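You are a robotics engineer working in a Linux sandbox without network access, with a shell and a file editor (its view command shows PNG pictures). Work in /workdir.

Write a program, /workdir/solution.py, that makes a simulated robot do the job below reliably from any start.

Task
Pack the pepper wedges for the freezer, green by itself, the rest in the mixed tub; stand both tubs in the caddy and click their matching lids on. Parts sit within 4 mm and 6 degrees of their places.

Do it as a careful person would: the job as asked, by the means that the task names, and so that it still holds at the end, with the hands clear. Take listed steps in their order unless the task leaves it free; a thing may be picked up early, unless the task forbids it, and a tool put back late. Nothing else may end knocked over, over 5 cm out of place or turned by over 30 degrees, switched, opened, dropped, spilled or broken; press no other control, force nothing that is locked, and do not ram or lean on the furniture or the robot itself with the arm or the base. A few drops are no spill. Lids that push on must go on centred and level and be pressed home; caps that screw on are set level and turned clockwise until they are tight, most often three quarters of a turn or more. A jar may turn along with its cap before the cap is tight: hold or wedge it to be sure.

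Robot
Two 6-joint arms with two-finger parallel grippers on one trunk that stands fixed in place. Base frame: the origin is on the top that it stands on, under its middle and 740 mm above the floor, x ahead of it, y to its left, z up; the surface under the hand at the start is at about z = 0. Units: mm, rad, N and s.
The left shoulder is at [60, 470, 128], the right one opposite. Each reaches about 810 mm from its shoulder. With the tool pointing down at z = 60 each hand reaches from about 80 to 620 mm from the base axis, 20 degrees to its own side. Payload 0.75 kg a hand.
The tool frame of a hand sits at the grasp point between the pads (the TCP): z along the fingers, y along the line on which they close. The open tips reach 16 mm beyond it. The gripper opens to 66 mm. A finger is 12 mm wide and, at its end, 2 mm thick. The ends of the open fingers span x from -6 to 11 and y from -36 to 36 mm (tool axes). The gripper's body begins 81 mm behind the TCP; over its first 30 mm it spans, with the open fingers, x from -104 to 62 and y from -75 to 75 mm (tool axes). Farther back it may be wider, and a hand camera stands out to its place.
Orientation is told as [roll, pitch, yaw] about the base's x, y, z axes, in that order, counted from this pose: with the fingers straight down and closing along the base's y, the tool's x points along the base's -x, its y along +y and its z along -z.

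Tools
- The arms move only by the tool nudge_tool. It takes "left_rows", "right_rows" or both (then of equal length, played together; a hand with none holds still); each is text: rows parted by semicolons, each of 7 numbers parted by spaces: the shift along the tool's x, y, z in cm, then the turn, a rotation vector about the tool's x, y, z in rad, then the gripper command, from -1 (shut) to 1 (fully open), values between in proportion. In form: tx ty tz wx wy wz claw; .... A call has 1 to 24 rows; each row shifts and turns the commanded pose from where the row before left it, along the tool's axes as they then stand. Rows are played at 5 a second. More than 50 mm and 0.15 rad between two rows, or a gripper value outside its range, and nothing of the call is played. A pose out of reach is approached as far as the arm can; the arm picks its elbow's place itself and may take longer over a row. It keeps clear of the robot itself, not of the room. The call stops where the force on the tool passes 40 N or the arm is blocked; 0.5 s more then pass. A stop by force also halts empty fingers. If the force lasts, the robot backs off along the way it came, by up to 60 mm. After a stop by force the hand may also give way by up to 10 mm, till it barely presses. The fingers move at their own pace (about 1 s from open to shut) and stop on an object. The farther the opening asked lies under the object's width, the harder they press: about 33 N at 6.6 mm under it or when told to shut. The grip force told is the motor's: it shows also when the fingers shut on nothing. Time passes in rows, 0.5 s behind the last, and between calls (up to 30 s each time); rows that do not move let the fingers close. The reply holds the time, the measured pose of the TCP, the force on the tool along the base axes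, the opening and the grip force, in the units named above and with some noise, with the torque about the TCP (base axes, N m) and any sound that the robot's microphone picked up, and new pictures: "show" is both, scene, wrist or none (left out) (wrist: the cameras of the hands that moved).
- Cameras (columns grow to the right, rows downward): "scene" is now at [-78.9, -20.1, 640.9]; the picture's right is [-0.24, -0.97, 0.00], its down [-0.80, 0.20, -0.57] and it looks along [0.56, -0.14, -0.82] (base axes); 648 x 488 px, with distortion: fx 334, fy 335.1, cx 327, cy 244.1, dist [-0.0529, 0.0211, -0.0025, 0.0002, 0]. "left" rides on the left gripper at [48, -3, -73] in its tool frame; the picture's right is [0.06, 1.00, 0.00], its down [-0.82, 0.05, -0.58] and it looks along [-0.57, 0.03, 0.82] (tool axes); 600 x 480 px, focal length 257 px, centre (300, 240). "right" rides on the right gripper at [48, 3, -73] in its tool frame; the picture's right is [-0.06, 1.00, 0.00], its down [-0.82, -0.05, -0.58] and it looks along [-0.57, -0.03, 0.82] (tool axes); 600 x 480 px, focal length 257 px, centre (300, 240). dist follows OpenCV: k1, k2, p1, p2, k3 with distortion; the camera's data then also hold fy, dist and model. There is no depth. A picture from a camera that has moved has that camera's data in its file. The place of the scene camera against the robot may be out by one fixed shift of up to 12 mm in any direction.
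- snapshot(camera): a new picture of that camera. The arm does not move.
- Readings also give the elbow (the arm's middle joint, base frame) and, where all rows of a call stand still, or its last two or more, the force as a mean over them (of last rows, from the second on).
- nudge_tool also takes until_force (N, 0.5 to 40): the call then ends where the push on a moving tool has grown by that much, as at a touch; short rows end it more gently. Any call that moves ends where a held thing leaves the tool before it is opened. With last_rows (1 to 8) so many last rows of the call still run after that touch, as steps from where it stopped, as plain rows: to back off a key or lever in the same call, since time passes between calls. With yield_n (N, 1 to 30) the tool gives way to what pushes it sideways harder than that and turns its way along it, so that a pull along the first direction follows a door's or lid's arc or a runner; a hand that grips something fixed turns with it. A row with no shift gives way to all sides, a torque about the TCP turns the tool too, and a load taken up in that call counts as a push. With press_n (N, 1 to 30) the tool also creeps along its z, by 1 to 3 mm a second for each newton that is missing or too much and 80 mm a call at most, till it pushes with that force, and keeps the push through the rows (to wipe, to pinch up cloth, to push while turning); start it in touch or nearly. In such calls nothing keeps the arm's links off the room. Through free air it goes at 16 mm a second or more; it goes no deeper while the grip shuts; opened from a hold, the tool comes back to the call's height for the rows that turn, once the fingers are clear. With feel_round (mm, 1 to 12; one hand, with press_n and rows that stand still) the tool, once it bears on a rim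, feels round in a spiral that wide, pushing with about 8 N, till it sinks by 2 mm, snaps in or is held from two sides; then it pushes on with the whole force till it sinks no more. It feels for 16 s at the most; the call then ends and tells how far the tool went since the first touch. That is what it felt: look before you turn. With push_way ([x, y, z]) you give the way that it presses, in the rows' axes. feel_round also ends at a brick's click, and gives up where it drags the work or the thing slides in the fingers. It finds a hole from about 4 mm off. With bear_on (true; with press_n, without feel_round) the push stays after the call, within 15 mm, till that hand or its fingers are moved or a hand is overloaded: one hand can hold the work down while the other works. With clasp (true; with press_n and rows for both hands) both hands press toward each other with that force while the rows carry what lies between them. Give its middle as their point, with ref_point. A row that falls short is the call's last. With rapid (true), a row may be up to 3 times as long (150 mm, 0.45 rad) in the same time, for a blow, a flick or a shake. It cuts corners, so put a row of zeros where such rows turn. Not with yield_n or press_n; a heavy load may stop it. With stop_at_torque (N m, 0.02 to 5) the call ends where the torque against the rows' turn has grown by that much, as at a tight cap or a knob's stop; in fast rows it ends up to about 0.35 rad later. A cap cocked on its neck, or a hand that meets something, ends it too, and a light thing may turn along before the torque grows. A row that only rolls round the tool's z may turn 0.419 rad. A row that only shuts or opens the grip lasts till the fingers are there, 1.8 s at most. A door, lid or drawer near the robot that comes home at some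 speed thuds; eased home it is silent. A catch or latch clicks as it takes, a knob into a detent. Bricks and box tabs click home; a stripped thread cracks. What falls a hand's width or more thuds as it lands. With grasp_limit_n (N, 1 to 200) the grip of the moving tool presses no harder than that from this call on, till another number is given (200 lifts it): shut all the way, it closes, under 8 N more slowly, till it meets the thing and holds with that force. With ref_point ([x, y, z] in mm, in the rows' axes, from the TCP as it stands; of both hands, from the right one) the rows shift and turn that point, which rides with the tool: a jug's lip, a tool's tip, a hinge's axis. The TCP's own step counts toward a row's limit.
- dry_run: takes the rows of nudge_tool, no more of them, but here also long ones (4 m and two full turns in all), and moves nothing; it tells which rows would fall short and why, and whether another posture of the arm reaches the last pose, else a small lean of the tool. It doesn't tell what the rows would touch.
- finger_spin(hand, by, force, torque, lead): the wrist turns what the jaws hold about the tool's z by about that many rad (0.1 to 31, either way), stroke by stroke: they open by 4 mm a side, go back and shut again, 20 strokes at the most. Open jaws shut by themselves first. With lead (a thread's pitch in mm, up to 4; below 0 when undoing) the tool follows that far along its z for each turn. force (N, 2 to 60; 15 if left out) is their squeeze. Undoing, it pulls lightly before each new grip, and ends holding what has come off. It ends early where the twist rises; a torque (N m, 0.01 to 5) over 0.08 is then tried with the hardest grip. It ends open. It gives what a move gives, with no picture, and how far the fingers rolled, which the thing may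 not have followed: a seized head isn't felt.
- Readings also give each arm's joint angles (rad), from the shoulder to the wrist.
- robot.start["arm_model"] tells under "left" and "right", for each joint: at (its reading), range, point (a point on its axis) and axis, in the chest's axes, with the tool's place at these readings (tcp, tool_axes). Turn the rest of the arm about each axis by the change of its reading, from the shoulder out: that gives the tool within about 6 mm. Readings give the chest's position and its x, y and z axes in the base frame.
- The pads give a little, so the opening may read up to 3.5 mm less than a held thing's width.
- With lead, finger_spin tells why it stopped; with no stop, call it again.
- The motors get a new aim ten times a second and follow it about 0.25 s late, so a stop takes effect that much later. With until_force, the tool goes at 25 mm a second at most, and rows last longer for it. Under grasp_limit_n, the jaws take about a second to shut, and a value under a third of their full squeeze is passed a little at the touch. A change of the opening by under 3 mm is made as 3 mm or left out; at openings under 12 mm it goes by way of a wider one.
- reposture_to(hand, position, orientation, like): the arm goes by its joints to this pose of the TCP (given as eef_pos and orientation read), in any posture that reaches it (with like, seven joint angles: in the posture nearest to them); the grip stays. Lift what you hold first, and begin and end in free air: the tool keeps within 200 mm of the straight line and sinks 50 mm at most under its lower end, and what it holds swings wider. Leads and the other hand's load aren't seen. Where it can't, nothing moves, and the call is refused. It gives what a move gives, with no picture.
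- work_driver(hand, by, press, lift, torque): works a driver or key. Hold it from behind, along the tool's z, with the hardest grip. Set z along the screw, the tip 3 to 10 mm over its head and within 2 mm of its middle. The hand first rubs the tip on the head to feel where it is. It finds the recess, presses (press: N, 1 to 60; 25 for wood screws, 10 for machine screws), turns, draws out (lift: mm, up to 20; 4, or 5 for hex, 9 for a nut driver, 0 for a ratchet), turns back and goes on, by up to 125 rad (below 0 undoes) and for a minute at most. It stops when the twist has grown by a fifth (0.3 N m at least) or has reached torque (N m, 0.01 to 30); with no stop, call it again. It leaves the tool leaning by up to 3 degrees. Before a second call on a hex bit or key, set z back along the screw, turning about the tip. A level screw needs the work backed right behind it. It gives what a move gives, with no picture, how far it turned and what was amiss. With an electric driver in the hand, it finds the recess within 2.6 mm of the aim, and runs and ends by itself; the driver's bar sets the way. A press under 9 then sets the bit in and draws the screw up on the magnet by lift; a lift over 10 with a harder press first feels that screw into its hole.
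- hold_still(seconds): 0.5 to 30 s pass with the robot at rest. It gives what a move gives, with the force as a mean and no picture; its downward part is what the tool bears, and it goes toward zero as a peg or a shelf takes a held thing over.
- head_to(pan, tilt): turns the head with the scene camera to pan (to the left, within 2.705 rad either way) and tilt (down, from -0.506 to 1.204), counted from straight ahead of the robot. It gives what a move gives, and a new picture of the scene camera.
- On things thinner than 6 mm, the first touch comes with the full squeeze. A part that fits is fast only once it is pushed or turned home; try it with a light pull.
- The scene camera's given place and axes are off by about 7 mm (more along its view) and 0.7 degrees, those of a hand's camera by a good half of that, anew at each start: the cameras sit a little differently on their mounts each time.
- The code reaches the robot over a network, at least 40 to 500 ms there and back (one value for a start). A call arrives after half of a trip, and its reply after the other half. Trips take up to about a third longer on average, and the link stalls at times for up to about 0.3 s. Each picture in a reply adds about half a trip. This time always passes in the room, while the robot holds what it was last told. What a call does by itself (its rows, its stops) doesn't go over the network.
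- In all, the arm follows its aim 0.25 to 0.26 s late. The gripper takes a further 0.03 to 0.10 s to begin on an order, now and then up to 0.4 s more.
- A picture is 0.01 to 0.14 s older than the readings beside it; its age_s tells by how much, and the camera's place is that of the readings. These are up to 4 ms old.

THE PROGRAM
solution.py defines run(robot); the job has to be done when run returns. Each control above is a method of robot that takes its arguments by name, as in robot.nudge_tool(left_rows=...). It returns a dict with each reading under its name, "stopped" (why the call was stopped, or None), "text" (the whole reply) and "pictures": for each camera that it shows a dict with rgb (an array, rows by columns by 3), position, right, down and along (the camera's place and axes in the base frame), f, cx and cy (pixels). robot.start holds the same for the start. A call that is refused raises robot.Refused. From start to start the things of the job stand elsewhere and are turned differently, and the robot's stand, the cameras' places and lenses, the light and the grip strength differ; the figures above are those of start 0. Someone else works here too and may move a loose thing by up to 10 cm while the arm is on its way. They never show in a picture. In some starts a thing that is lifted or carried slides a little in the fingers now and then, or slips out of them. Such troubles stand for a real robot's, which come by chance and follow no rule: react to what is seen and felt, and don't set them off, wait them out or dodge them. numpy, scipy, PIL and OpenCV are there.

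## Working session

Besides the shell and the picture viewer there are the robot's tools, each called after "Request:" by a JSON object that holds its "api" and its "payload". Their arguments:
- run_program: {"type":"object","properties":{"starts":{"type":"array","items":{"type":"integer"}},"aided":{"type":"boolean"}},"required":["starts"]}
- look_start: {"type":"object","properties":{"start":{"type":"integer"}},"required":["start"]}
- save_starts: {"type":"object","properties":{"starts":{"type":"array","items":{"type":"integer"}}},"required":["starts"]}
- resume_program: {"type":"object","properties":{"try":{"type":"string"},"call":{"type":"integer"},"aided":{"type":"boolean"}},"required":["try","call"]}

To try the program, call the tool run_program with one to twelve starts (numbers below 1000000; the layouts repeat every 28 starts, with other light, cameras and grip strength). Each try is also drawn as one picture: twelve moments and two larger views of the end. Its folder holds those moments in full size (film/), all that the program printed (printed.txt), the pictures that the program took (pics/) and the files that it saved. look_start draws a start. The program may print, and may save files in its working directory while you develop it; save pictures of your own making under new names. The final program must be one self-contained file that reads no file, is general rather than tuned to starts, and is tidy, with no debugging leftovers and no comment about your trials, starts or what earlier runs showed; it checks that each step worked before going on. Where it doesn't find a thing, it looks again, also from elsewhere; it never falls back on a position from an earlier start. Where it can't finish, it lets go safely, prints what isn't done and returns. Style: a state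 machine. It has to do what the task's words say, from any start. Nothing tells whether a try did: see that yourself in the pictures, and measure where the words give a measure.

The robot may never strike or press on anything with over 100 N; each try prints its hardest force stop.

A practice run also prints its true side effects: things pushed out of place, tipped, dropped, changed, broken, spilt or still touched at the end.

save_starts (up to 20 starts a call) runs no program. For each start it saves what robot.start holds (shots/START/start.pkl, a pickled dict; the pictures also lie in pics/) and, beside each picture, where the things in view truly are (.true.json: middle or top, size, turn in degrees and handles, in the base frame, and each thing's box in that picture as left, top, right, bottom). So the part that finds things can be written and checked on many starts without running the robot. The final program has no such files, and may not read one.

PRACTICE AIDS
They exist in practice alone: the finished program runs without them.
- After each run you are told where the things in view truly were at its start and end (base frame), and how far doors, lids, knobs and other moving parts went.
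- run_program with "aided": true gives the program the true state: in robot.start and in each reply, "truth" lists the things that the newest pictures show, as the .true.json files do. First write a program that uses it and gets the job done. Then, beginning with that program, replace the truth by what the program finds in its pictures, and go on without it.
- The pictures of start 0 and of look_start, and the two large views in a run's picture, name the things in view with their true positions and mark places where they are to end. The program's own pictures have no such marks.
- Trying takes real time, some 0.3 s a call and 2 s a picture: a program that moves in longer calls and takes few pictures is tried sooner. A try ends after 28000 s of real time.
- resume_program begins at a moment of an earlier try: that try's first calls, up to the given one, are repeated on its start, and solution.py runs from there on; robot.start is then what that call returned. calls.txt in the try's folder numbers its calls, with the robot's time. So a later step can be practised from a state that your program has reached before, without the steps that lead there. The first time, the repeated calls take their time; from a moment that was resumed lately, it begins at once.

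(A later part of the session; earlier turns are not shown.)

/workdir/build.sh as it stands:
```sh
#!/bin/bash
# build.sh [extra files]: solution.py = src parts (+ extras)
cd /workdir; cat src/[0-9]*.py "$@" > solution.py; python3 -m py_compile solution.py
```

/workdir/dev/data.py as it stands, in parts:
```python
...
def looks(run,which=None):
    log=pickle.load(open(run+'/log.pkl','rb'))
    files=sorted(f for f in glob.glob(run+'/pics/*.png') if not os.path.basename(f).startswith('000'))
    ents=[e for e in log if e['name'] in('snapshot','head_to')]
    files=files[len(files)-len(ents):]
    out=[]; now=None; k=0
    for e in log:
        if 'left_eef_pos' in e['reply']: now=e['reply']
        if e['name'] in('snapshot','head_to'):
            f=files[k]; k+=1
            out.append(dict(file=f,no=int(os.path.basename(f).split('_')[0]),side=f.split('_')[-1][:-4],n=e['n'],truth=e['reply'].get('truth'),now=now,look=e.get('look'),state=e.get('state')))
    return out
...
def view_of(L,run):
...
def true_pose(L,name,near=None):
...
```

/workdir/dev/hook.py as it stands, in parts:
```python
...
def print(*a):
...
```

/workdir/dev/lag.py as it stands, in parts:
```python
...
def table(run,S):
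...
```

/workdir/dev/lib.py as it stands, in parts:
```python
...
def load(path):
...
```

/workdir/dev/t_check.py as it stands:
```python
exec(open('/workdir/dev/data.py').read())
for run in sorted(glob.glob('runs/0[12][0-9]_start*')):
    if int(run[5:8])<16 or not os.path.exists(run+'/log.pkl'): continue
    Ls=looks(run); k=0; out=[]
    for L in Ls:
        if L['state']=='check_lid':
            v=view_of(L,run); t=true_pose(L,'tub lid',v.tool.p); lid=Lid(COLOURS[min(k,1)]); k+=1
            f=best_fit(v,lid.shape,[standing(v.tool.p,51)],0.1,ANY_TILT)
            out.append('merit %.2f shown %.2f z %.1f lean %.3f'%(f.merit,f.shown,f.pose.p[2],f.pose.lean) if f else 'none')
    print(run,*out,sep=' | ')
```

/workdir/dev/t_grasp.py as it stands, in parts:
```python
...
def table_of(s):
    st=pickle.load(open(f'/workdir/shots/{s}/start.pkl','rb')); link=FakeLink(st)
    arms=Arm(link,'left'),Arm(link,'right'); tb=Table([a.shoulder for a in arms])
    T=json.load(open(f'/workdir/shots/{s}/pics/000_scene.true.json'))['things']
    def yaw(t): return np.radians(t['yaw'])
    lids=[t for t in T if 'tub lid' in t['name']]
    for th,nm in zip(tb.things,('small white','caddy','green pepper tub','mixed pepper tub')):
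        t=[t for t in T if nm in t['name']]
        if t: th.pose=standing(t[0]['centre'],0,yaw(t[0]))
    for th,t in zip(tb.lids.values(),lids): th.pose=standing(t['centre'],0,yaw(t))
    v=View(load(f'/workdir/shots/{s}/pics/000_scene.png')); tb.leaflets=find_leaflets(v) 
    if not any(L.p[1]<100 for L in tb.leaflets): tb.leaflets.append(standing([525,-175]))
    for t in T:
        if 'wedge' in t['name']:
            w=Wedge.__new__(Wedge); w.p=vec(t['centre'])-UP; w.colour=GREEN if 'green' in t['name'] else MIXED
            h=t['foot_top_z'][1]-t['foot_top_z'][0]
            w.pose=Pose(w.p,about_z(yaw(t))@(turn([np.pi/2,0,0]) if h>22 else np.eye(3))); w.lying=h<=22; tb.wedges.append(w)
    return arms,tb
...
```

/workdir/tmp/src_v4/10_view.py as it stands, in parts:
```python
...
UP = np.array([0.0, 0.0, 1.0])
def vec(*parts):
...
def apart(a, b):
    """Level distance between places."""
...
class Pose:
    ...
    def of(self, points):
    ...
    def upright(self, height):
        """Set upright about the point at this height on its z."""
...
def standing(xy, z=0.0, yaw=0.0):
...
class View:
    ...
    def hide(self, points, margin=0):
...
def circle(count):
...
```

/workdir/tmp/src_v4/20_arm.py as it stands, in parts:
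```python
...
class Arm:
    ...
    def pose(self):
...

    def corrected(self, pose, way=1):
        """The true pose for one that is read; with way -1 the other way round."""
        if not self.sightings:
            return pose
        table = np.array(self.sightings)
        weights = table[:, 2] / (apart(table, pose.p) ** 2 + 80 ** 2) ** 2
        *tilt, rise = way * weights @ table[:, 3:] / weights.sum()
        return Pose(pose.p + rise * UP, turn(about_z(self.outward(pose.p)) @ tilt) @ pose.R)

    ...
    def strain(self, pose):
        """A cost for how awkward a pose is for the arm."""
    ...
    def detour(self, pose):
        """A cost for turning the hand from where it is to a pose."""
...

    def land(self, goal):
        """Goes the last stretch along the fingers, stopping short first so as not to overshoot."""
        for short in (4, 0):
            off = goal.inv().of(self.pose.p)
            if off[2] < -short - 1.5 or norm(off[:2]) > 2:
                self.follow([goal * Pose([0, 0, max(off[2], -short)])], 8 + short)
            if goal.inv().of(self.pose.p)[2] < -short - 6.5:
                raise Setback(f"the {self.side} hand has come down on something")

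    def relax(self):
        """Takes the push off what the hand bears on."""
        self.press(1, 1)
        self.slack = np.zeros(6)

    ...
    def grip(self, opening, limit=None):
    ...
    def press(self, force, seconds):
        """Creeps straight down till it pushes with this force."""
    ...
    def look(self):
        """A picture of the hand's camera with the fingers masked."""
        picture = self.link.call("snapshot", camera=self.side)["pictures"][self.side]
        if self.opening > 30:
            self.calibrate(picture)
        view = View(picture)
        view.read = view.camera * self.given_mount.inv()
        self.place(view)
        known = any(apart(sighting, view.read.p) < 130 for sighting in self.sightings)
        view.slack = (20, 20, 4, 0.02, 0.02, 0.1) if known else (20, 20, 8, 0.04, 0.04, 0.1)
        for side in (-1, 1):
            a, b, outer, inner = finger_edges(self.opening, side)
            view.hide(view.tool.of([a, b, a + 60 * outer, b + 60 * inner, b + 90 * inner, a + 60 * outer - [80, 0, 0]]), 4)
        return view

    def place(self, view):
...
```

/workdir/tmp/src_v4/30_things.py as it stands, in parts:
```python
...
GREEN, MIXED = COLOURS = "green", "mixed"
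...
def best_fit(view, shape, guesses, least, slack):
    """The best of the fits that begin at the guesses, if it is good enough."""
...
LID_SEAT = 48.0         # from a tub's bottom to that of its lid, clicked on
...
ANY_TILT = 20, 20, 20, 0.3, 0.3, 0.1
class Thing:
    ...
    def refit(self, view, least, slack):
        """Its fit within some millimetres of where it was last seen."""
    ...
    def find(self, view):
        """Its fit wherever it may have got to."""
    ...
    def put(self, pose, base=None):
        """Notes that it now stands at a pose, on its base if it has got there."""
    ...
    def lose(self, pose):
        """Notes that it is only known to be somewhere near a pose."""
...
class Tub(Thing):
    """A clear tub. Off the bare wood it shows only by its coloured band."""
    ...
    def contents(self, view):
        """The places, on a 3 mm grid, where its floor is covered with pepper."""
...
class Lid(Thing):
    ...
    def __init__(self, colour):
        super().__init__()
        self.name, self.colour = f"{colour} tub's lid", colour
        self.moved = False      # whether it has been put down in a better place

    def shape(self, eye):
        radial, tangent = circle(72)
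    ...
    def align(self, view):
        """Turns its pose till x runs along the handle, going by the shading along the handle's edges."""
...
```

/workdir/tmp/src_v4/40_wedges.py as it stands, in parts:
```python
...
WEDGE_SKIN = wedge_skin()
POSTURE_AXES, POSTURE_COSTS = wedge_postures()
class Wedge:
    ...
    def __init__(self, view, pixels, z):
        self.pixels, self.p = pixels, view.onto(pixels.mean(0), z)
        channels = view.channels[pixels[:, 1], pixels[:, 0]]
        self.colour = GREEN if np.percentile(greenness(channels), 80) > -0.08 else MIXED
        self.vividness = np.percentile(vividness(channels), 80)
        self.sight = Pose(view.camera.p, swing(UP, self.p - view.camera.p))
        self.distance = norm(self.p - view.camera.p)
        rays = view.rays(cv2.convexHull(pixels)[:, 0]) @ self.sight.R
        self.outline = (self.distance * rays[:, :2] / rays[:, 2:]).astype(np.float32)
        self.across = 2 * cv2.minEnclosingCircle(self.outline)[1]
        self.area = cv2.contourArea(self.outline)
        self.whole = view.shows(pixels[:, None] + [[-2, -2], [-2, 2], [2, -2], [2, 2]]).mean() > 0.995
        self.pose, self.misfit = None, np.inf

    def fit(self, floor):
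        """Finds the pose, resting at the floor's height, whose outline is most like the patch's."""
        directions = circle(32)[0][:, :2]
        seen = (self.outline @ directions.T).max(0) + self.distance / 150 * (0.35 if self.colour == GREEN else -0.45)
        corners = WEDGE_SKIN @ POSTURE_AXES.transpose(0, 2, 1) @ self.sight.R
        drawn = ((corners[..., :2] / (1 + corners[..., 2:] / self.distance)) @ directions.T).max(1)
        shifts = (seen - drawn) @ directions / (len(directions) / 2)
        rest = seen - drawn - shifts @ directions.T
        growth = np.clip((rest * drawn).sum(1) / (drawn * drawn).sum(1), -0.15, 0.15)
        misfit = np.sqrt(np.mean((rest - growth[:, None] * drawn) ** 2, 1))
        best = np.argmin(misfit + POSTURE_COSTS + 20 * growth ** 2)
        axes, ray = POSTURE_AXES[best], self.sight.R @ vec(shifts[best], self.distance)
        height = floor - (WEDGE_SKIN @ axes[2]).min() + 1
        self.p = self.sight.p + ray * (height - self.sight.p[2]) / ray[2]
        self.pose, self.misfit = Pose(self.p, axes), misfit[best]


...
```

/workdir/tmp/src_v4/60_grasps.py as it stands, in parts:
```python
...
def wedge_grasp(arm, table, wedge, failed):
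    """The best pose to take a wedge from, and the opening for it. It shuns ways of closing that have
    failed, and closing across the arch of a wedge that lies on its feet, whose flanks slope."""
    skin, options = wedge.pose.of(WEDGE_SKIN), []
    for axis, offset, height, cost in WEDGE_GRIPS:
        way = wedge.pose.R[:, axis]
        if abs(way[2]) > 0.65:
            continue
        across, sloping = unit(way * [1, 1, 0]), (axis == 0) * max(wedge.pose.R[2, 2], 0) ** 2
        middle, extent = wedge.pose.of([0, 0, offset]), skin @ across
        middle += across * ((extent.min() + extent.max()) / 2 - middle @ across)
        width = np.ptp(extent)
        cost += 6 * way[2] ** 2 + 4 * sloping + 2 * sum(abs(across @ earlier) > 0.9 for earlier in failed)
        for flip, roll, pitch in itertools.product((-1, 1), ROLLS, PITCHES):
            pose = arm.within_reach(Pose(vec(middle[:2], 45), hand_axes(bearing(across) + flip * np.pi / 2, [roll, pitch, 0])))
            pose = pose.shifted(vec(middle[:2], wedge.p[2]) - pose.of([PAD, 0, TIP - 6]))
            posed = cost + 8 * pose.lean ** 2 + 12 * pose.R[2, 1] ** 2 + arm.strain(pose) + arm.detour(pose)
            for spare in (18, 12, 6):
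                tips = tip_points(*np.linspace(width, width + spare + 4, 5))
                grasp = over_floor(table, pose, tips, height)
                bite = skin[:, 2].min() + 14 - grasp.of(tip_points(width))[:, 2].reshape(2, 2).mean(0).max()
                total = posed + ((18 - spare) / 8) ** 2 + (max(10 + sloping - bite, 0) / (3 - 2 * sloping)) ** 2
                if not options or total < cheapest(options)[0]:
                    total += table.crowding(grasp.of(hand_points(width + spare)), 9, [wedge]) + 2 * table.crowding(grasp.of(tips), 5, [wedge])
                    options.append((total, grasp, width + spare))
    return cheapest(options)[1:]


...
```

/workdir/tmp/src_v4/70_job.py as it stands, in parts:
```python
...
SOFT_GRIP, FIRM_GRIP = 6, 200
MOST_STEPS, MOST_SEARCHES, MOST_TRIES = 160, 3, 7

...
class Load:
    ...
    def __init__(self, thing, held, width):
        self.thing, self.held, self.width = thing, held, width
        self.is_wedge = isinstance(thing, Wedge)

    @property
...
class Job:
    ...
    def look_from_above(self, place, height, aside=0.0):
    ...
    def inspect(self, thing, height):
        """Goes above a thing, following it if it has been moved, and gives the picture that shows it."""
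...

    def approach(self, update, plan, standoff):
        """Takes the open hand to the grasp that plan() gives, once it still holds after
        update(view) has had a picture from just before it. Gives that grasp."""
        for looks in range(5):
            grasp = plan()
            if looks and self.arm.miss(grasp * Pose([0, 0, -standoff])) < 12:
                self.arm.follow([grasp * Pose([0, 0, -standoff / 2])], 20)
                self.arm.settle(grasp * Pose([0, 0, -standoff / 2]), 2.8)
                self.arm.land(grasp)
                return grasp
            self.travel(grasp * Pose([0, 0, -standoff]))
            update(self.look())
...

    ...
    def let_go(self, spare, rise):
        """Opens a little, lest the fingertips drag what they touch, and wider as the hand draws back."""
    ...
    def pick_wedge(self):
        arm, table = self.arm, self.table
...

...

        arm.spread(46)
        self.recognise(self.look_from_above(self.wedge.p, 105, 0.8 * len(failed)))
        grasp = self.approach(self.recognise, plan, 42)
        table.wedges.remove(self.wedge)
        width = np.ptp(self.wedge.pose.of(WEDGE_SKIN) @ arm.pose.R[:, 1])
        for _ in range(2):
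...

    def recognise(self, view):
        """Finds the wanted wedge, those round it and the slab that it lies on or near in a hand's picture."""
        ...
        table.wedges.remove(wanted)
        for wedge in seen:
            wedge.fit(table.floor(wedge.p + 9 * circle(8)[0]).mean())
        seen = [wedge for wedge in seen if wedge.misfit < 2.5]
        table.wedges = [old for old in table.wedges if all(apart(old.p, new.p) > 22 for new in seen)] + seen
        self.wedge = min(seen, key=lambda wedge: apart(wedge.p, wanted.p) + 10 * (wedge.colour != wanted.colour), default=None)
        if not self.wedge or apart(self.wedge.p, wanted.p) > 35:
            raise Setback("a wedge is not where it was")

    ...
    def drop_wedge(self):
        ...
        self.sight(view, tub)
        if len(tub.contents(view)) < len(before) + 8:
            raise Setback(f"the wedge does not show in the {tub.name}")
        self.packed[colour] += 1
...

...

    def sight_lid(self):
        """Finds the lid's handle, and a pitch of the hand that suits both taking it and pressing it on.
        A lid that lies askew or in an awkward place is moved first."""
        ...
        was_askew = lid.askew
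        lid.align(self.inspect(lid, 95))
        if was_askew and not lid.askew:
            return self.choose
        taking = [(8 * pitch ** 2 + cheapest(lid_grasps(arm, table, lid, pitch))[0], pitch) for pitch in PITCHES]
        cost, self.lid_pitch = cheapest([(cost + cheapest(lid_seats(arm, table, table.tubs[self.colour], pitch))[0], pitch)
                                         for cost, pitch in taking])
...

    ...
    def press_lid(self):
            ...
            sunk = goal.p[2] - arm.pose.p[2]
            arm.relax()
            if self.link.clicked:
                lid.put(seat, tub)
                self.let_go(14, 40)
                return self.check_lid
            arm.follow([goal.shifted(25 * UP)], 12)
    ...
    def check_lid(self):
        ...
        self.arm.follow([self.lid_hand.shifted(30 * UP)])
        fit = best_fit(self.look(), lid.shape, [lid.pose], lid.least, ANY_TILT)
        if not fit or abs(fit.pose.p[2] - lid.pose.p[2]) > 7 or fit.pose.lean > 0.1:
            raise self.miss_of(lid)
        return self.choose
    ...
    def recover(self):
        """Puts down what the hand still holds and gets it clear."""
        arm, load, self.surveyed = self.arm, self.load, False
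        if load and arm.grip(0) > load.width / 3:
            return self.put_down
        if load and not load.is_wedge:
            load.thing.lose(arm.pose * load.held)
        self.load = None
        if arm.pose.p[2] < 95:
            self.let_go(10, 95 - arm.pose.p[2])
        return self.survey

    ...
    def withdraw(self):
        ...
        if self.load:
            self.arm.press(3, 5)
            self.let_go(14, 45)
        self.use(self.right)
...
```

```bash
cd /workdir; cut -c1-150 runs/021_start12/trace.txt | sed -n 128,260p; python3 dev/t_check.py
```

```text
     grip (0,) 0.0
     grip (8.0,) 8.0
     102 to [468.6 130.9  91.8] 1 miss [-2.8  0.3 -3.3] 0.4 lean 25 tw -2.6 F [9.2, -9.1, -4.2]
[102] t=195 survey left 
     104 to [280. 490. 260.] 2 miss [-0.8 -0.2 -1.6] 0.5 lean 0 tw -0.1 F [10.0, -0.3, 4.2]
     wedges [('m', 488, 121, 10), ('m', 314, 35, 1), ('g', 255, 24, 4), ('g', 210, -43, 1), ('g', 211, 32, 8)] leaflets [array([479.4, 502.7]), array(
[105] t=203 pick_wedge right ('green', array([209.6, -42.6,  12. ]))
     106 to [209.6 -42.6 105. ] 2 miss [-2.5  0.8 -3.2] 1.0 lean 0 tw -0.0 F [-3.8, -15.9, -2.8]
     level tilt [3.1 1.1 0. ] rise -1.1 trust 7 merit 0.68
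     wedge [207.3 -30.4   6.9] axis z 0.0 crown z 1.0 misfit 0.6 (array([-3.7, 13.6, -1.1]), [0.0, 15.0])
     108 to [208.6 -27.7  62.5] 2 miss [ 2.3 -1.8 -4.9] 0.6 lean 0 tw -0.1 F [1.9, 3.4, 5.7]
     level tilt [3.  1.1 0. ] rise -1.6 trust 10 merit 0.64
     wedge [206.9 -31.7   6.9] axis z 0.0 crown z 1.0 misfit 0.5 (array([-4.1, 12.3, -1.1]), [0.0, 15.0])
     110 to [208.1 -28.9  41.5] 1 miss [-0.5  0.7 -3.3] 0.2 lean 0 tw -0.1 F [1.1, 3.5, 5.9]
     111 to [208.1 -28.9  24.5] 1 miss [-1.   0.1 -2. ] 0.4 lean 0 tw -0.1 F [-0.7, 0.9, 5.0]
     112 to [208.1 -28.9  20.5] 1 miss [-0.1 -0.3 -0.5] 0.1 lean 0 tw -0.1 F [-0.1, 3.9, 3.5]
     grip (0, 6) 26.2
     114 to [208.1 -29.4  49.7] 1 miss [0.2 0.9 0.9] 0.4 lean 0 tw -0.1 F [-0.3, -0.3, -8.6]
[114] t=218 drop_wedge right 
     115 to [ 204.1 -302.9  125. ] 2 miss [-2.8 -1.2 -1.1] 0.4 lean 0 tw -0.0 F [6.6, 10.4, 0.2]
     level tilt [1.  3.5 0. ] rise -0.2 trust 5 merit 0.56
     sight green tub True [ 203.5 -302.    -0.1] [2.5 5. ] merit 0.56 
     117 to [ 192.5 -315.    82.9] 1 miss [-0.9  1.8 -0.4] 0.5 lean 0 tw -0.0 F [1.6, -1.0, 5.9]
     118 to [ 192.5 -315.    44.9] 1 miss [-0.3 -0.3  1.1] 0.1 lean 0 tw -0.0 F [-1.2, 1.4, 7.7]
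     grip (34.2,) 34.2
     120 to [ 191.6 -315.9  125.5] 1 miss [-0.5  0.5  1.2] 0.5 lean 0 tw 0.0 F [2.6, 1.3, -10.4]
     level tilt [0.3 3.3 0. ] rise 0.6 trust 5 merit 0.51
     sight green tub True [ 204.2 -302.2   -0.6] [3.2 4.8] merit 0.51 
[121] t=229 pick_wedge right ('mixed', array([313.8,  35. ,  12. ]))
     122 to [313.8  35.  105. ] 2 miss [-2.   1.9  2.4] 0.3 lean 7 tw 0.0 F [-11.5, -22.1, -4.8]
     level tilt [1.8 2.1 0. ] rise 0.8 trust 5 merit 0.67
     wedge [309.3  47.3  16.9] axis z 0.0 crown z 1.0 misfit 0.5 (array([-2.7, 12.3, -1.1]), [10.0, 25.0])
     124 to [309.   45.9  73.1] 2 miss [0.2 1.1 1.6] 0.3 lean 5 tw -0.1 F [-9.1, -22.9, -1.5]
     level tilt [2.3 2.2 0. ] rise 0.7 trust 6 merit 0.60
     wedge [308.9  46.   16.9] axis z 0.0 crown z 1.0 misfit 0.4 (array([-3.1, 11. , -1.1]), [10.0, 25.0])
     126 to [309.4  46.5  52.1] 1 miss [1.1 1.4 0.1] 0.4 lean 4 tw -0.1 F [2.0, 5.1, 6.0]
     127 to [309.9  47.5  35.1] 1 miss [0.6 1.1 0.2] 0.3 lean 4 tw -0.1 F [3.1, 4.0, 4.8]
     128 to [310.   47.8  31.1] 1 miss [0.8 1.4 0. ] 0.3 lean 4 tw -0.1 F [2.5, 3.2, 4.7]
     grip (0, 6) 25.3
     130 to [309.7  49.4  60. ] 1 miss [0.6 1.2 0.3] 0.1 lean 4 tw -0.1 F [-1.1, -1.7, -8.5]
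[130] t=244 drop_wedge right 
     131 to [ 414.6 -267.4  125. ] 2 miss [-2.5 -2.3 -0.1] 0.8 lean 0 tw -0.3 F [14.2, 7.9, -1.6]
     level tilt [0.5 4.5 0. ] rise -0.6 trust 4 merit 0.54
     sight mixed tub True [ 413.4 -271.3    0.1] [0.4 0.7] merit 0.54 
     133 to [ 413.1 -255.1   88.1] 1 miss [0.3 0.4 0.2] 0.3 lean 0 tw 0.7 F [2.2, 1.3, 6.2]
     134 to [ 413.1 -255.1   50.1] 1 miss [-0.3 -0.2  0.1] 0.4 lean 0 tw 0.7 F [1.9, 1.3, 5.5]
     grip (33.3,) 33.3
     136 to [ 412.3 -254.7  124.6] 1 miss [-1.4 -2.   1.4] 0.1 lean 0 tw 0.7 F [0.0, 0.6, -8.9]
     level tilt [0.2 4.  0. ] rise -0.2 trust 9 merit 0.63
     sight mixed tub True [ 413.3 -269.6   -0.2] [0.3 2.4] merit 0.63 
[137] t=257 pick_wedge right ('green', array([198.8,  44.4,  23.3]))
     138 to [198.8  44.4 105. ] 2 miss [ 1.   0.2 -1.5] 0.6 lean 4 tw 0.0 F [-6.4, -23.5, -4.4]
     level tilt [2.3 2.2 0. ] rise 2.4 trust 13 merit 0.77
     wedge [198.5  44.   23.3] axis z 1.0 crown z 0.0 misfit 0.3 (array([-3.5, 12. ,  0.3]), [10.0, 37.0])
     140 to [199.3  44.9  72.1] 2 miss [ 0.6  0.4 -0.9] 0.3 lean 4 tw 1.4 F [0.6, 4.6, 6.0]
     level tilt [2.3 1.7 0. ] rise 2.4 trust 5 merit 0.53
     wedge [195.   44.2  23.3] axis z 1.0 crown z 0.0 misfit 0.7 (array([-7. , 12.2,  0.3]), [10.0, 37.0])
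     142 to [195.1  45.3  51.3] 1 miss [ 1.3  1.2 -0.7] 0.4 lean 5 tw 1.3 F [1.7, 4.0, 5.0]
     143 to [193.6  45.8  34.4] 1 miss [-1.2 -1.3 -2. ] 0.6 lean 5 tw 1.3 F [1.9, 4.5, 5.9]
     144 to [193.3  46.   30.4] 1 miss [-0.5 -0.3  0.1] 0.1 lean 5 tw 1.3 F [0.2, 1.0, 4.4]
     grip (0, 6) 9.9
     146 to [192.7  45.6  59.7] 1 miss [-0.7 -0.5  1. ] 0.3 lean 5 tw 1.3 F [-1.3, -1.3, -8.6]
[146] t=274 drop_wedge right 
     148 to [ 204.2 -302.2  125. ] 4 miss [-2.4  0.4 -2.2] 0.5 lean 0 tw -0.0 F [7.3, 11.6, -0.1]
     level tilt [1.  3.7 0. ] rise -0.2 trust 6 merit 0.55
     sight green tub True [ 203.3 -302.4    0.1] [2.3 4.6] merit 0.55 
     150 to [ 218.3 -284.9   83.1] 1 miss [-0.8 -2.1 -1.6] 0.6 lean 0 tw -0.0 F [0.9, 1.0, 6.5]
     151 to [ 218.3 -284.9   45.1] 1 miss [ 0.8 -1.4 -0.9] 0.2 lean 0 tw -0.0 F [0.6, 1.0, 6.6]
     grip (17.9,) 17.9
     153 to [ 219.1 -286.1  123.6] 1 miss [-1.3  0.4 -1. ] 0.5 lean 0 tw 0.0 F [1.1, 2.1, -9.6]
     level tilt [0.3 3.5 0. ] rise -0.8 trust 9 merit 0.54
     sight green tub True [ 203.1 -302.4    0.4] [2.1 4.6] merit 0.54 
Setback: the wedge does not show in the green tub
[154] t=290 recover right 
[154] t=290 survey right 
     155 to [ 280. -490.  260.] 2 miss [-1.6  1.7 -1.6] 0.6 lean 0 tw 0.1 F [-8.7, 1.8, -9.2]
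     wedges [('m', 488, 121, 9), ('g', 255, 24, 3)] leaflets [array([479.4, 502.8]), array([ 480.4, -109.9])]
[156] t=294 pick_wedge right ('green', array([254.9,  24.4,  12. ]))
     157 to [254.9  24.4 105. ] 2 miss [-1.5 -1.6 -1. ] 0.4 lean 0 tw -0.0 F [-7.5, -22.3, -3.6]
     level tilt [2.3 1.6 0. ] rise 0.5 trust 8 merit 0.79
     wedge [247.8  36.8  16.9] axis z 0.0 crown z 1.0 misfit 0.4 (array([-3.2, 11.8, -1.1]), [10.0, 25.0])
     159 to [248.8  39.6  72.5] 2 miss [-0.9  0.6 -1.6] 0.2 lean 0 tw 0.0 F [-7.4, -21.3, -1.4]
     level tilt [2.2 2.2 0. ] rise 1.5 trust 12 merit 0.78
     wedge [247.3  36.1  16.9] axis z 0.0 crown z 1.0 misfit 0.4 (array([-3.7, 11.1, -1.1]), [10.0, 25.0])
     161 to [248.3  39.   51.5] 1 miss [-0.9 -0.2 -0.7] 0.2 lean 0 tw 0.0 F [1.1, 5.4, 6.0]
     162 to [248.3  39.   34.5] 1 miss [ 1.6 -1.8 -1.9] 1.0 lean 0 tw 0.0 F [-4.7, -12.4, 2.6]
     163 to [248.3  39.   30.5] 1 miss [2.3 1.5 0.8] 0.3 lean 0 tw 0.0 F [7.4, 19.2, -2.7]
     grip (0, 6) 25.7
     165 to [250.7  40.9  62. ] 1 miss [-0.4 -0.5 -1.4] 0.6 lean 1 tw 0.0 F [0.0, -2.8, -7.8]
[165] t=309 drop_wedge right 
     166 to [ 204.2 -302.9  125. ] 2 miss [-0.7  0.  -1.8] 0.3 lean 0 tw -0.0 F [7.0, 10.8, -0.1]
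     level tilt [0.9 3.7 0. ] rise -0.2 trust 5 merit 0.56
     sight green tub True [ 203.4 -302.5   -0. ] [2.4 4.5] merit 0.56 
     168 to [ 215.8 -288.1   83. ] 1 miss [-0.6 -2.3 -1. ] 0.5 lean 0 tw -0.0 F [1.2, 0.2, 7.0]
     169 to [ 215.8 -288.1   45. ] 1 miss [-1.   0.2  0.7] 0.2 lean 0 tw -0.0 F [1.2, -0.8, 12.6]
     grip (33.7,) 33.7
     171 to [ 214.6 -288.   124.5] 1 miss [-1.1 -2.1  0.4] 0.6 lean 0 tw -0.0 F [0.8, 1.7, -9.9]
     level tilt [0.3 3.3 0. ] rise -0.7 trust 10 merit 0.61
     sight green tub True [ 203.6 -302.4    0.3] [2.6 4.6] merit 0.61 
     173 to [ 280. -490.  260.] 2 miss [ 0.2  2.1 -3.1] 0.9 lean 0 tw 0.1 F [-8.5, 2.3, -8.9]
[173] t=324 pick_wedge left ('mixed', array([488.1, 121.1,  12. ]))
     175 to [466.7 134.1 105. ] 2 miss [ 2.1  0.2 -6.6] 0.9 lean 0 tw -2.4 F [-18.9, 16.0, -3.8]
     wedge [499.2 122.9   6.9] axis z 0.0 crown z 1.0 misfit 0.5 (array([ 1.2,  0.9, -1.1]), [0.0, 15.0])
     179 to [501.4 148.2  56.3] 5 miss [ 2.  -0.7 -5.2] 0.5 lean 24 tw 2.0 F [3.9, -3.0, 5.8]
     wedge [496.8 121.5   6.9] axis z 0.0 crown z 1.0 misfit 0.4 (array([-1.2, -0.5, -1.1]), [0.0, 15.0])
     181 to [498.3 138.2  37.1] 1 miss [-4.2 -0.7 -7.7] 1.0 lean 24 tw 2.0 F [0.0, 0.6, 4.4]
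     182 to [498.  135.2  30.3] 1 miss [-0.3  0.3 -2.8] 0.5 lean 24 tw 2.0 F [-16.3, 9.9, 1.9]
     183 to [498.  135.2  30.3] 1 miss [ 0.6 -0.3 -2.4] 0.1 lean 24 tw 2.0 F [18.6, -10.0, -4.2]
     184 to [498.  135.2  30.3] 1 miss [ 0.5 -0.1 -1.7] 0.1 lean 24 tw 2.0 F [18.8, -11.2, -3.6]
     185 to [498.  135.2  30.3] 1 miss [-1.3  0.4 -1.8] 0.5 lean 24 tw 2.0 F [14.0, -8.9, -5.8]
     186 to [498.  135.2  30.3] 1 miss [-0.5  0.5 -1.4] 0.3 lean 24 tw 2.0 F [14.3, -8.2, -3.7]
     187 to [497.7 131.3  21.6] 1 miss [0.6 0.3 0.7] 0.3 lean 24 tw 2.0 F [-15.0, 9.8, 2.0]
     188 to [497.5 129.6  17.9] 1 miss [0.9 1.6 0.7] 0.1 lean 24 tw 2.0 F [-14.7, 9.3, 1.3]
     grip (0, 6) 27.5
   ! 190 nudge_tool stopped in row 4 (left hand): the held thing left the tool; the commanded pose is now the measured one None
Setback: the left hand stopped in row 4 (left hand): the held thing left the tool; the commanded pose is now the measured one
[190] t=360 recover left 
     grip (0,) 0.0
     grip (8.0,) 8.0
     193 to [498.4 149.9  90.8] 1 miss [-1.   1.5 -1.5] 0.8 lean 24 tw 2.0 F [-2.9, 0.9, -8.5]
[193] t=365 survey left 
     194 to [280. 490. 260.] 2 miss [ 0.3  0.4 -1.2] 0.5 lean 0 tw -0.1 F [12.4, -1.3, 6.7]
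     wedges [('m', 488, 121, 11)] leaflets [array([479.4, 503.6]), array([ 480.4, -110. ])]
[195] t=371 pick_wedge left ('mixed', array([488.4, 120.7,  12. ]))
     197 to [467.  133.7 105. ] 2 miss [-0.5  0.9 -3.1] 0.5 lean 0 tw -2.4 F [-17.7, 16.5, -4.3]
     wedge [500.5 122.2   6.9] axis z 0.0 crown z 1.0 misfit 0.4 (array([ 0.5,  1.2, -1.1]), [0.0, 15.0])
     201 to [502.7 147.4  56.3] 5 miss [1.9 0.7 0.1] 0.2 lean 24 tw 2.0 F [3.4, -2.0, 5.2]
     wedge [498.1 120.6   6.9] axis z 0.0 crown z 1.0 misfit 0.4 (array([-1.9, -0.4, -1.1]), [0.0, 15.0])
     203 to [499.6 137.3  37.1] 1 miss [ 0.  -0.5 -2.2] 0.4 lean 24 tw 2.0 F [4.6, -0.8, 5.3]
     204 to [499.  130.4  21.6] 1 miss [-2.5 -0.4 -3. ] 0.4 lean 24 tw 2.0 F [-0.6, 1.0, 3.6]
     205 to [498.8 128.8  17.9] 1 miss [ 0.3 -0.2  0.8] 0.1 lean 24 tw 2.0 F [-17.3, 11.2, 1.1]
     grip (0, 6) 27.4
   ! 207 nudge_tool stopped in row 4 (left hand): the held thing left the tool; the commanded pose is now the measured one None
runs/016_start0 | merit 0.93 shown 0.86 z 47.9 lean 0.008 | merit 0.79 shown 0.76 z 50.5 lean 0.054
runs/016_start13 | merit 0.80 shown 0.81 z 47.8 lean 0.012 | merit 0.92 shown 0.85 z 48.7 lean 0.005
runs/016_start17 | merit 0.90 shown 0.81 z 48.5 lean 0.005 | merit 0.87 shown 0.81 z 49.1 lean 0.012
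runs/016_start2
runs/016_start20 | merit 0.85 shown 0.75 z 49.0 lean 0.008 | merit 0.87 shown 0.82 z 48.8 lean 0.023
runs/016_start4
runs/018_start15 | merit 0.80 shown 0.81 z 48.9 lean 0.032 | merit 0.85 shown 0.83 z 50.7 lean 0.008
runs/018_start26 | merit 0.91 shown 0.83 z 47.8 lean 0.016 | merit 0.84 shown 0.76 z 43.6 lean 0.028
runs/018_start4 | merit 0.86 shown 0.79 z 47.3 lean 0.011 | merit 0.83 shown 0.82 z 48.2 lean 0.017
runs/019_start1 | merit 0.80 shown 0.81 z 48.7 lean 0.042 | merit 0.78 shown 0.81 z 48.7 lean 0.016
runs/019_start2 | merit 0.86 shown 0.82 z 48.1 lean 0.011 | merit 0.86 shown 0.82 z 46.5 lean 0.057
runs/019_start3 | merit 0.90 shown 0.81 z 47.1 lean 0.018 | merit 0.82 shown 0.81 z 47.8 lean 0.022
runs/019_start5 | merit 0.89 shown 0.79 z 46.6 lean 0.021 | merit 0.87 shown 0.81 z 46.7 lean 0.008
runs/019_start7 | merit 0.89 shown 0.82 z 49.0 lean 0.012 | merit 0.81 shown 0.82 z 49.4 lean 0.020
runs/020_start10 | merit 0.90 shown 0.81 z 48.8 lean 0.012 | merit 0.84 shown 0.83 z 48.8 lean 0.024
runs/020_start11 | merit 0.88 shown 0.82 z 48.4 lean 0.028 | merit 0.92 shown 0.85 z 48.5 lean 0.016
runs/020_start6 | merit 0.89 shown 0.85 z 48.0 lean 0.011 | merit 0.83 shown 0.85 z 48.3 lean 0.012
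runs/020_start8 | merit 0.90 shown 0.81 z 48.3 lean 0.004 | merit 0.78 shown 0.82 z 48.0 lean 0.007
runs/020_start9 | merit 0.83 shown 0.82 z 47.0 lean 0.020 | merit 0.87 shown 0.83 z 47.5 lean 0.005
runs/021_start11 | merit 0.81 shown 0.74 z 48.0 lean 0.399 | merit 0.91 shown 0.82 z 49.0 lean 0.025
runs/021_start12 | merit 0.90 shown 0.86 z 47.6 lean 0.009 | merit 0.87 shown 0.83 z 47.5 lean 0.010
runs/021_start16 | merit 0.91 shown 0.82 z 48.6 lean 0.012 | merit 0.76 shown 0.79 z 49.1 lean 0.010
runs/021_start19 | merit 0.92 shown 0.85 z 47.8 lean 0.017 | merit 0.75 shown 0.82 z 48.9 lean 0.099
runs/021_start25 | merit 0.91 shown 0.85 z 48.4 lean 0.009 | merit 0.82 shown 0.81 z 49.7 lean 0.023
```

```bash
cd /workdir; cat dev/lib.py | head -30; cat > dev/t_drop.py <<'E'
exec(open('/workdir/dev/data.py').read())
out=[]
for run in sorted(glob.glob('runs/0[12][0-9]_start*')):
    if int(run[5:8])<18 or not os.path.exists(run+'/log.pkl'): continue
    Ls=looks(run); groups=[]; last=None
    for L in Ls:
        if L['state']=='drop_wedge':
            if last!='drop_wedge': groups.append([])
            groups[-1].append(L)
        last=L['state']
    row=[]
    for g in groups[:8]:
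        if len(g)<2: continue
        cs=[]
        for L in g[-2:]:
            v=view_of(L,run); t=true_pose(L,'pepper tub',v.tool.p); tub=Tub(GREEN if 'green' in t['name'] else MIXED)
            tub.pose=standing(t['centre']); f=tub.find(v)
            if not f: break
            tub.pose=standing(f.pose.upright(tub.middle).p,f.pose.p[2]); cs.append(tub.contents(v)-tub.pose.p)
        if len(cs)<2: continue
        b,a=cs
        new=len(a) if not len(b) else (apart(a[:,None],b[None]).min(1)>3.5).sum()
        gone=0 if not len(b) or not len(a) else (apart(a[:,None],b[None]).min(0)>3.5).sum()
        row.append(f'{tub.colour[0]}{len(b)}+{len(a)-len(b)}/{new}/{gone}')
    print(run,*row)
E
python3 dev/t_drop.py
```

```text
import glob, json, pickle, sys, os
sys.path.insert(0,'/workdir/dev')
from PIL import Image
for _f in sorted(glob.glob('/workdir/src/[0-9]*.py')): exec(compile(open(_f).read(),_f,'exec'))
np.set_printoptions(linewidth=200,suppress=True,precision=2)
def load(path):
    d=json.load(open(path[:-4]+'.json')); d['rgb']=np.array(Image.open(path).convert('RGB')); return d
def draw(view,items,scale=2,crop=None,text=''):
    im=cv2.resize(np.clip(view.rgb,0,255).astype(np.uint8)[...,::-1],None,fx=scale,fy=scale,interpolation=cv2.INTER_CUBIC).copy()
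    for pose,shape in items:
        rows=shape(pose.inv().of(view.camera.p)); e,a,w,s=find_edges(view,pose,rows,2)
        px=view.project(pose.of(rows[:,:3]))
        for p,q,ww,ss in zip(px,e,w,s):
            col=(255,0,0) if not ss else (0,255,0) if ww>0 and norm(p-q)<1 else (0,0,255)
            cv2.circle(im,tuple(np.round((p+.5)*scale-.5).astype(int)),1,col,-1)
    if crop is not None: im=im[int(crop[1]*scale):int(crop[3]*scale),int(crop[0]*scale):int(crop[2]*scale)].copy()
    cv2.putText(im,text,(3,12),0,.45,(0,255,255)); return im
def tile(ims,cols,out='tmp/a.png'):
    h=max(i.shape[0] for i in ims); w=max(i.shape[1] for i in ims); rows=-(-len(ims)//cols)
    W=np.zeros((h*rows,w*cols,3),np.uint8)
    for k,i in enumerate(ims): W[k//cols*h:k//cols*h+i.shape[0],k%cols*w:k%cols*w+i.shape[1]]=i
    cv2.imwrite(out,W)
def bundle(obs,make,g0,slack,iters=6,reach=3):
    """obs: list of [view,pose]; make(g)->shape; fits shape numbers g with the poses."""
    from scipy.optimize import least_squares
    g=np.array(g0,float)
    for it in range(iters):
        E=[]
        for o in obs:
            o[1]=fit_outline(o[0],make(g),o[1],slack,(reach+2,reach,reach)).pose
runs/018_start15 m113+-31/82/113 g71+-15/56/71 g125+38/98/82 g212+6/50/57 m199+-31/36/59 m232+-18/2/18
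runs/018_start26 m109+-27/82/109 g6+26/32/6 g44+62/60/4 m222+-87/1/84 g33+94/81/2 m207+-4/62/65
runs/018_start4 g169+-107/62/169 m187+-102/85/187 m267+-92/15/95 g240+-121/1/97 g133+89/76/3 m299+-113/0/94
runs/019_start1 g132+-54/78/132 m162+-71/91/162 g217+-78/9/74 g235+-74/3/48 m222+-45/35/72 m279+-82/2/73
runs/019_start2 m180+-101/79/180 m97+67/82/18 g112+-35/77/112 m259+-72/0/64 g150+-18/43/45 g199+-26/0/18
runs/019_start3 g93+-19/74/93 g178+-55/17/63 m178+-95/83/178 m265+-96/0/85 m273+-67/0/42 g132+50/53/1
runs/019_start5 g135+-58/77/135 g228+-100/13/89 m160+-81/79/160 g238+-76/20/69 m218+-55/38/92 m285+-102/1/97
runs/019_start7 g159+-72/87/159 m133+-49/84/133 g228+-72/13/69 m237+-68/25/85 m269+-82/1/78 g254+-80/8/69
runs/020_start10 m153+-65/88/153 m211+-37/33/62 m252+-53/0/31 g9+37/46/9 g99+-8/12/40 g53+62/49/8
runs/020_start11 m171+-85/86/171 m205+-35/55/91 m284+-56/6/47 g181+-105/76/181 g233+-80/4/65 g262+-73/5/42
runs/020_start6 g0+37/37/0 g82+9/56/42 m124+-37/87/124 m233+-56/32/83 g101+37/25/1 m271+-26/30/47
runs/020_start8 g157+-77/80/157 g78+33/32/0 m165+-81/84/165 g253+-107/0/64 m211+-39/29/56 m274+-74/13/68
runs/020_start9 g117+-54/63/117 m99+-17/82/99 m197+-28/45/69 m260+-84/0/76 g205+-69/20/73 g250+-92/3/74
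runs/021_start11 m197+-113/84/197 m260+-97/19/103 g185+-105/80/185 m289+-56/18/60 g229+-77/5/64 g243+-55/7/48
runs/021_start12 m124+-41/83/124 g149+-77/72/149 m260+-122/7/125 g178+-102/7/88 g233+-118/3/91 m249+-56/5/54
runs/021_start16 g171+-100/71/171 g128+-40/11/47 m200+-117/83/200 m266+-94/9/91 m333+-140/0/112 g213+-60/47/83
runs/021_start19 g124+-42/82/124 g276+-115/0/82 m173+-86/87/173 m271+-106/54/165 g245+-61/15/60 m331+-84/20/104
runs/021_start25 m151+-64/87/151 g111+-31/80/111 g196+-46/26/63 g235+-60/14/65 m210+-37/35/63 m254+-61/2/62
```

```bash
cd /workdir; python3 - <<'E'
s=open('dev/t_drop.py').read()
s=s.replace("            tub.pose=standing(t['centre'])","            if L is g[-2]: v.hide(v.tool.of([[3+x,y,z] for x in(-17,17) for y in(-15,15) for z in(6,21)]),14)\n            tub.pose=standing(t['centre'])")
open('dev/t_drop.py','w').write(s)
E
python3 dev/t_drop.py
```

```text
runs/018_start15 m0+82/82/0 g0+56/56/0 g41+122/98/0 g127+91/77/4 m82+86/85/0 m85+129/130/0
runs/018_start26 m0+82/82/0 g0+32/32/0 g32+74/65/0 m57+78/68/0 g25+102/89/0 m46+157/141/0
runs/018_start4 g0+62/62/0 m0+85/85/0 m88+87/87/0 g64+55/63/6 g66+156/150/0 m84+102/98/0
runs/019_start1 g0+78/78/0 m0+91/91/0 g63+76/74/2 g67+94/98/2 m90+87/87/0 m79+118/108/0
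runs/019_start2 m0+79/79/0 m79+85/82/0 g0+77/77/0 m80+107/103/0 g68+64/72/3 g79+94/96/0
runs/019_start3 g0+74/74/0 g63+60/70/4 m0+83/83/0 m72+97/87/0 m82+124/119/0 g65+117/128/0
runs/019_start5 g0+77/77/0 g72+56/66/2 m0+79/79/0 g78+84/97/2 m80+83/78/0 m78+105/97/0
runs/019_start7 g0+87/87/0 m0+84/84/0 g82+74/82/5 m81+88/86/0 m85+102/97/0 g85+89/100/2
runs/020_start10 m0+88/88/0 m84+90/88/0 m89+110/109/0 g0+46/46/0 g37+54/57/3 g21+94/91/1
runs/020_start11 m0+86/86/0 m78+92/84/0 m74+154/147/0 g0+76/76/0 g78+75/75/0 g80+109/123/2
runs/020_start6 g0+37/37/0 g35+56/61/0 m0+87/87/0 m86+91/86/0 g38+100/89/1 m91+154/149/0
runs/020_start8 g0+80/80/0 g78+33/32/0 m0+84/84/0 g79+67/80/2 m86+86/87/0 m86+114/115/0
runs/020_start9 g0+63/63/0 m0+82/82/0 m84+85/82/0 m90+86/77/0 g69+67/73/5 g76+82/86/0
runs/021_start11 m0+84/84/0 m81+82/81/0 g0+80/80/0 m87+146/142/0 g67+85/82/0 g71+117/111/0
runs/021_start12 m0+83/83/0 g0+72/72/0 m82+56/48/0 g69+7/30/6 g63+52/69/11 m92+101/91/0
runs/021_start16 g0+71/71/0 g64+24/30/8 m0+83/83/0 m74+98/89/0 m78+115/107/0 g57+96/109/13
runs/021_start19 g0+82/82/0 g83+78/78/0 m0+87/87/0 m85+80/73/0 g80+104/106/0 m151+96/85/0
runs/021_start25 m0+87/87/0 g0+80/80/0 g76+74/75/0 g73+102/102/0 m88+85/85/0 m88+105/95/0
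```

```bash
cd /workdir; python3 - <<'E'
import re
def sub(path,old,new):
    s=open(path).read(); assert s.count(old)==1,(path,old,s.count(old)); open(path,'w').write(s.replace(old,new))
A,T,W,G,J='src/20_arm.py','src/30_things.py','src/40_wedges.py','src/60_grasps.py','src/70_job.py'
# landing and touching down
sub(A,'''    def land(self, goal):
        """Goes the last stretch along the fingers, stopping short first so as not to overshoot."""''',
'''    def land(self, goal, leeway=0.0):
        """Goes the last stretch along the fingers, stopping short first so as not to overshoot.
        It may meet something by so much leeway before the goal."""''')
sub(A,"[2] < -short - 6.5:","[2] < -max(short + 6.5, leeway):")
sub(A,'''    def relax(self):
        """Takes the push off what the hand bears on."""
        self.press(1, 1)
''','''    def touch(self, force=1, seconds=1):
        """Bears just lightly on what is under the hand, taking its push off or creeping down to it."""
        self.press(force, seconds)
''')
sub(A,'''        known = any(apart(sighting, view.read.p) < 130 for sighting in self.sightings)
        view.slack = (20, 20, 4, 0.02, 0.02, 0.1) if known else''','''        view.slack = (20, 20, 4, 0.02, 0.02, 0.1) if self.knows(view.read.p) else''')
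sub(A,'''    def corrected(self, pose, way=1):''','''    def knows(self, place):
        """Whether it has been seen how the readings are out near a place."""
        return any(apart(sighting, place) < 130 for sighting in self.sightings)

    def corrected(self, pose, way=1):''')
sub(J,"            arm.relax()\n","            arm.touch()\n")
sub(J,'''    def approach(self, update, plan, standoff):''','''    def approach(self, update, plan, standoff, leeway=0.0):''')
sub(J,"self.arm.land(grasp)","self.arm.land(grasp, leeway)")
sub(J,'''        self.recognise(self.look_from_above(self.wedge.p, 105, 0.8 * len(failed)))
        grasp = self.approach(self.recognise, plan, 42)
        table.wedges.remove(self.wedge)
''','''        self.wedge.evidence = []
        self.recognise(self.look_from_above(self.wedge.p, 105, 0.8 * len(failed)))
        grasp = self.approach(self.recognise, plan, 42, 10.5)
        table.wedges.remove(self.wedge)
        by_flanks = abs(grasp.R[:, 1] @ self.wedge.pose.R[:, 0]) > 0.7
        if failed or by_flanks or not arm.knows(grasp.p) or arm.pose.p[2] > grasp.p[2] + 4:
            arm.touch(2, 1.2)
''')
# posture from all looks
sub(W,"self.pose, self.misfit = None, np.inf\n","self.pose, self.misfit, self.evidence = None, np.inf, []\n")
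sub(W,'''    def fit(self, floor):
        """Finds the pose, resting at the floor's height, whose outline is most like the patch's."""''',
'''    def fit(self, floor, evidence=()):
        """Finds the pose, resting at the floor's height, whose outline is most like the patch's.
        The evidence holds each posture's misfit in earlier pictures."""''')
sub(W,'''        best = np.argmin(misfit + POSTURE_COSTS + 20 * growth ** 2)
''','''        self.evidence = [*evidence, misfit + 20 * growth ** 2]
        best = np.argmin(np.mean(self.evidence, 0) + POSTURE_COSTS)
''')
sub(J,'''        for wedge in seen:
            wedge.fit(table.floor(wedge.p + 9 * circle(8)[0]).mean())
''','''        for wedge in seen:
            floor = table.floor(wedge.p + 9 * circle(8)[0]).mean()
            wedge.fit(floor)
            if apart(wedge.p, wanted.p) < 8:
                wedge.fit(floor, wanted.evidence)
''')
sub(G,'''    failed, and closing across the arch of a wedge that lies on its feet, whose flanks slope."""
    skin, options = wedge.pose.of(WEDGE_SKIN), []
''','''    failed, and closing across the arch of a wedge that lies on its feet, whose flanks slope.
    With each look at the wedge it holds more to the way that the hand already stands."""
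    skin, options, steadiness = wedge.pose.of(WEDGE_SKIN), [], 1 + (len(wedge.evidence) - 1) ** 2
''')
sub(G,"arm.strain(pose) + arm.detour(pose)\n","arm.strain(pose) + steadiness * arm.detour(pose)\n")
# seeing the wedge in the tub
sub(J,'''        if len(tub.contents(view)) < len(before) + 8:
''','''        if sum((apart(before, place) > 3.5).all() for place in tub.contents(view)) < 14:
''')
# a clicked lid
sub(T,'''        self.moved = False      # whether it has been put down in a better place
''','''        self.moved = False      # whether it has been put down in a better place
        self.clicked = False    # whether it has been heard to click on
''')
sub(J,'''        lid.align(self.inspect(lid, 95))
        if was_askew and not lid.askew:
''','''        lid.align(self.inspect(lid, 95))
        if lid.clicked and self.on_tub(lid, lid.pose):
            lid.put(lid.pose.upright(lid.middle), table.tubs[lid.colour])
        if was_askew and not lid.askew:
''')
sub(J,'''                lid.put(seat, tub)
''','''                lid.put(seat, tub)
                lid.clicked = True
''')
sub(J,'''        fit = best_fit(self.look(), lid.shape, [lid.pose], lid.least, ANY_TILT)
        if not fit or abs(fit.pose.p[2] - lid.pose.p[2]) > 7 or fit.pose.lean > 0.1:
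''','''        fit = lid.refit(self.look(), lid.least, (20, 20, 20, 0.03, 0.03, 0.1))
        if not fit or not self.on_tub(lid, fit.pose):
''')
sub(J,'''    def sight_lid(self):
''','''    def on_tub(self, lid, pose):
        return norm(pose.p - self.table.tubs[lid.colour].pose.of(LID_SEAT * UP)) < 14

    def sight_lid(self):
''')
# giving up a load
sub(J,'''        self.is_wedge = isinstance(thing, Wedge)
''','''        self.is_wedge, self.setbacks = isinstance(thing, Wedge), 0
''')
sub(J,'''        """Puts down what the hand still holds and gets it clear."""
        arm, load, self.surveyed = self.arm, self.load, False
        if load and arm.grip(0) > load.width / 3:
            return self.put_down
        if load and not load.is_wedge:
            load.thing.lose(arm.pose * load.held)
        self.load = None
        if arm.pose.p[2] < 95:
            self.let_go(10, 95 - arm.pose.p[2])
''','''        """Puts down what the hand still holds, in a free place or else right where it is, and gets the hand clear."""
        arm, load, self.surveyed = self.arm, self.load, False
        if load and arm.grip(0) > load.width / 3:
            load.setbacks += 1
            if load.setbacks < 3:
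                return self.put_down
            arm.touch(3, 5)
        if load and not load.is_wedge:
            load.thing.lose(arm.pose * load.held)
        if load or arm.pose.p[2] < 95:
            self.let_go(10, max(95 - arm.pose.p[2], 20))
''')
sub(J,"            self.arm.press(3, 5)\n","            self.arm.touch(3, 5)\n")
sub(J,"= 160, 3, 7","= 200, 3, 7")
E
sed -n 1,40p dev/t_grasp.py; python3 - <<'E'
exec(open('/workdir/dev/lib.py').read())
print(apart(np.zeros((0,3)),vec(1,2,3)), (apart(np.zeros((0,3)),vec(1,2,3))>3).all())
E
```

```text
"""offline: which wedge grips the planner picks on the 28 layouts (table built from the truth)"""
exec(open('/workdir/dev/data.py').read())
import time,collections
def table_of(s):
    st=pickle.load(open(f'/workdir/shots/{s}/start.pkl','rb')); link=FakeLink(st)
    arms=Arm(link,'left'),Arm(link,'right'); tb=Table([a.shoulder for a in arms])
    T=json.load(open(f'/workdir/shots/{s}/pics/000_scene.true.json'))['things']
    def yaw(t): return np.radians(t['yaw'])
    lids=[t for t in T if 'tub lid' in t['name']]
    for th,nm in zip(tb.things,('small white','caddy','green pepper tub','mixed pepper tub')):
        t=[t for t in T if nm in t['name']]
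        if t: th.pose=standing(t[0]['centre'],0,yaw(t[0]))
    for th,t in zip(tb.lids.values(),lids): th.pose=standing(t['centre'],0,yaw(t))
    v=View(load(f'/workdir/shots/{s}/pics/000_scene.png')); tb.leaflets=find_leaflets(v) 
    if not any(L.p[1]<100 for L in tb.leaflets): tb.leaflets.append(standing([525,-175]))
    for t in T:
        if 'wedge' in t['name']:
            w=Wedge.__new__(Wedge); w.p=vec(t['centre'])-UP; w.colour=GREEN if 'green' in t['name'] else MIXED
            h=t['foot_top_z'][1]-t['foot_top_z'][0]
            w.pose=Pose(w.p,about_z(yaw(t))@(turn([np.pi/2,0,0]) if h>22 else np.eye(3))); w.lying=h<=22; tb.wedges.append(w)
    return arms,tb
if __name__=='__main__':
  n=collections.Counter()
  for s in range(28):
    (left,right),tb=table_of(s); out=[]
    for w in tb.wedges:
        arm=left if lean_needed(right,w.p)>max(.07,lean_needed(left,w.p)+.03) else right
        arm.detour=lambda pose:0.6
        t0=time.process_time(); g,op=wedge_grasp(arm,tb,w,[]); dt=time.process_time()-t0
        ax='xyz'[np.argmax(np.abs(w.pose.R.T@g.R[:,1]))]; room=tb.room(g.of(hand_points(op)),[w]).min()
        n[(w.lying,ax)]+=1
        if (w.lying and ax!='y') or g.lean>.2 or room<5: out.append(f'{arm.side[0]}{w.p[:2]} {"lying" if w.lying else "on end"} {ax} lean {np.degrees(g.lean):.0f} roll {np.degrees(abs(g.R[2,1])):.0f} op {op:.0f} room {room:.0f} strain {arm.strain(g):.1f}')
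    if out: print(s,*out,sep=' | ')
  print(n,'%.2fs'%dt)
[] True
```

```bash
cd /workdir; sed -i 's/w.lying=h<=22;/w.lying=h<=22; w.evidence=[0];/' dev/t_grasp.py; ./build.sh dev/hook.py; python3 -m pyflakes solution.py 2>/dev/null | head
```

```text
(no output)
```

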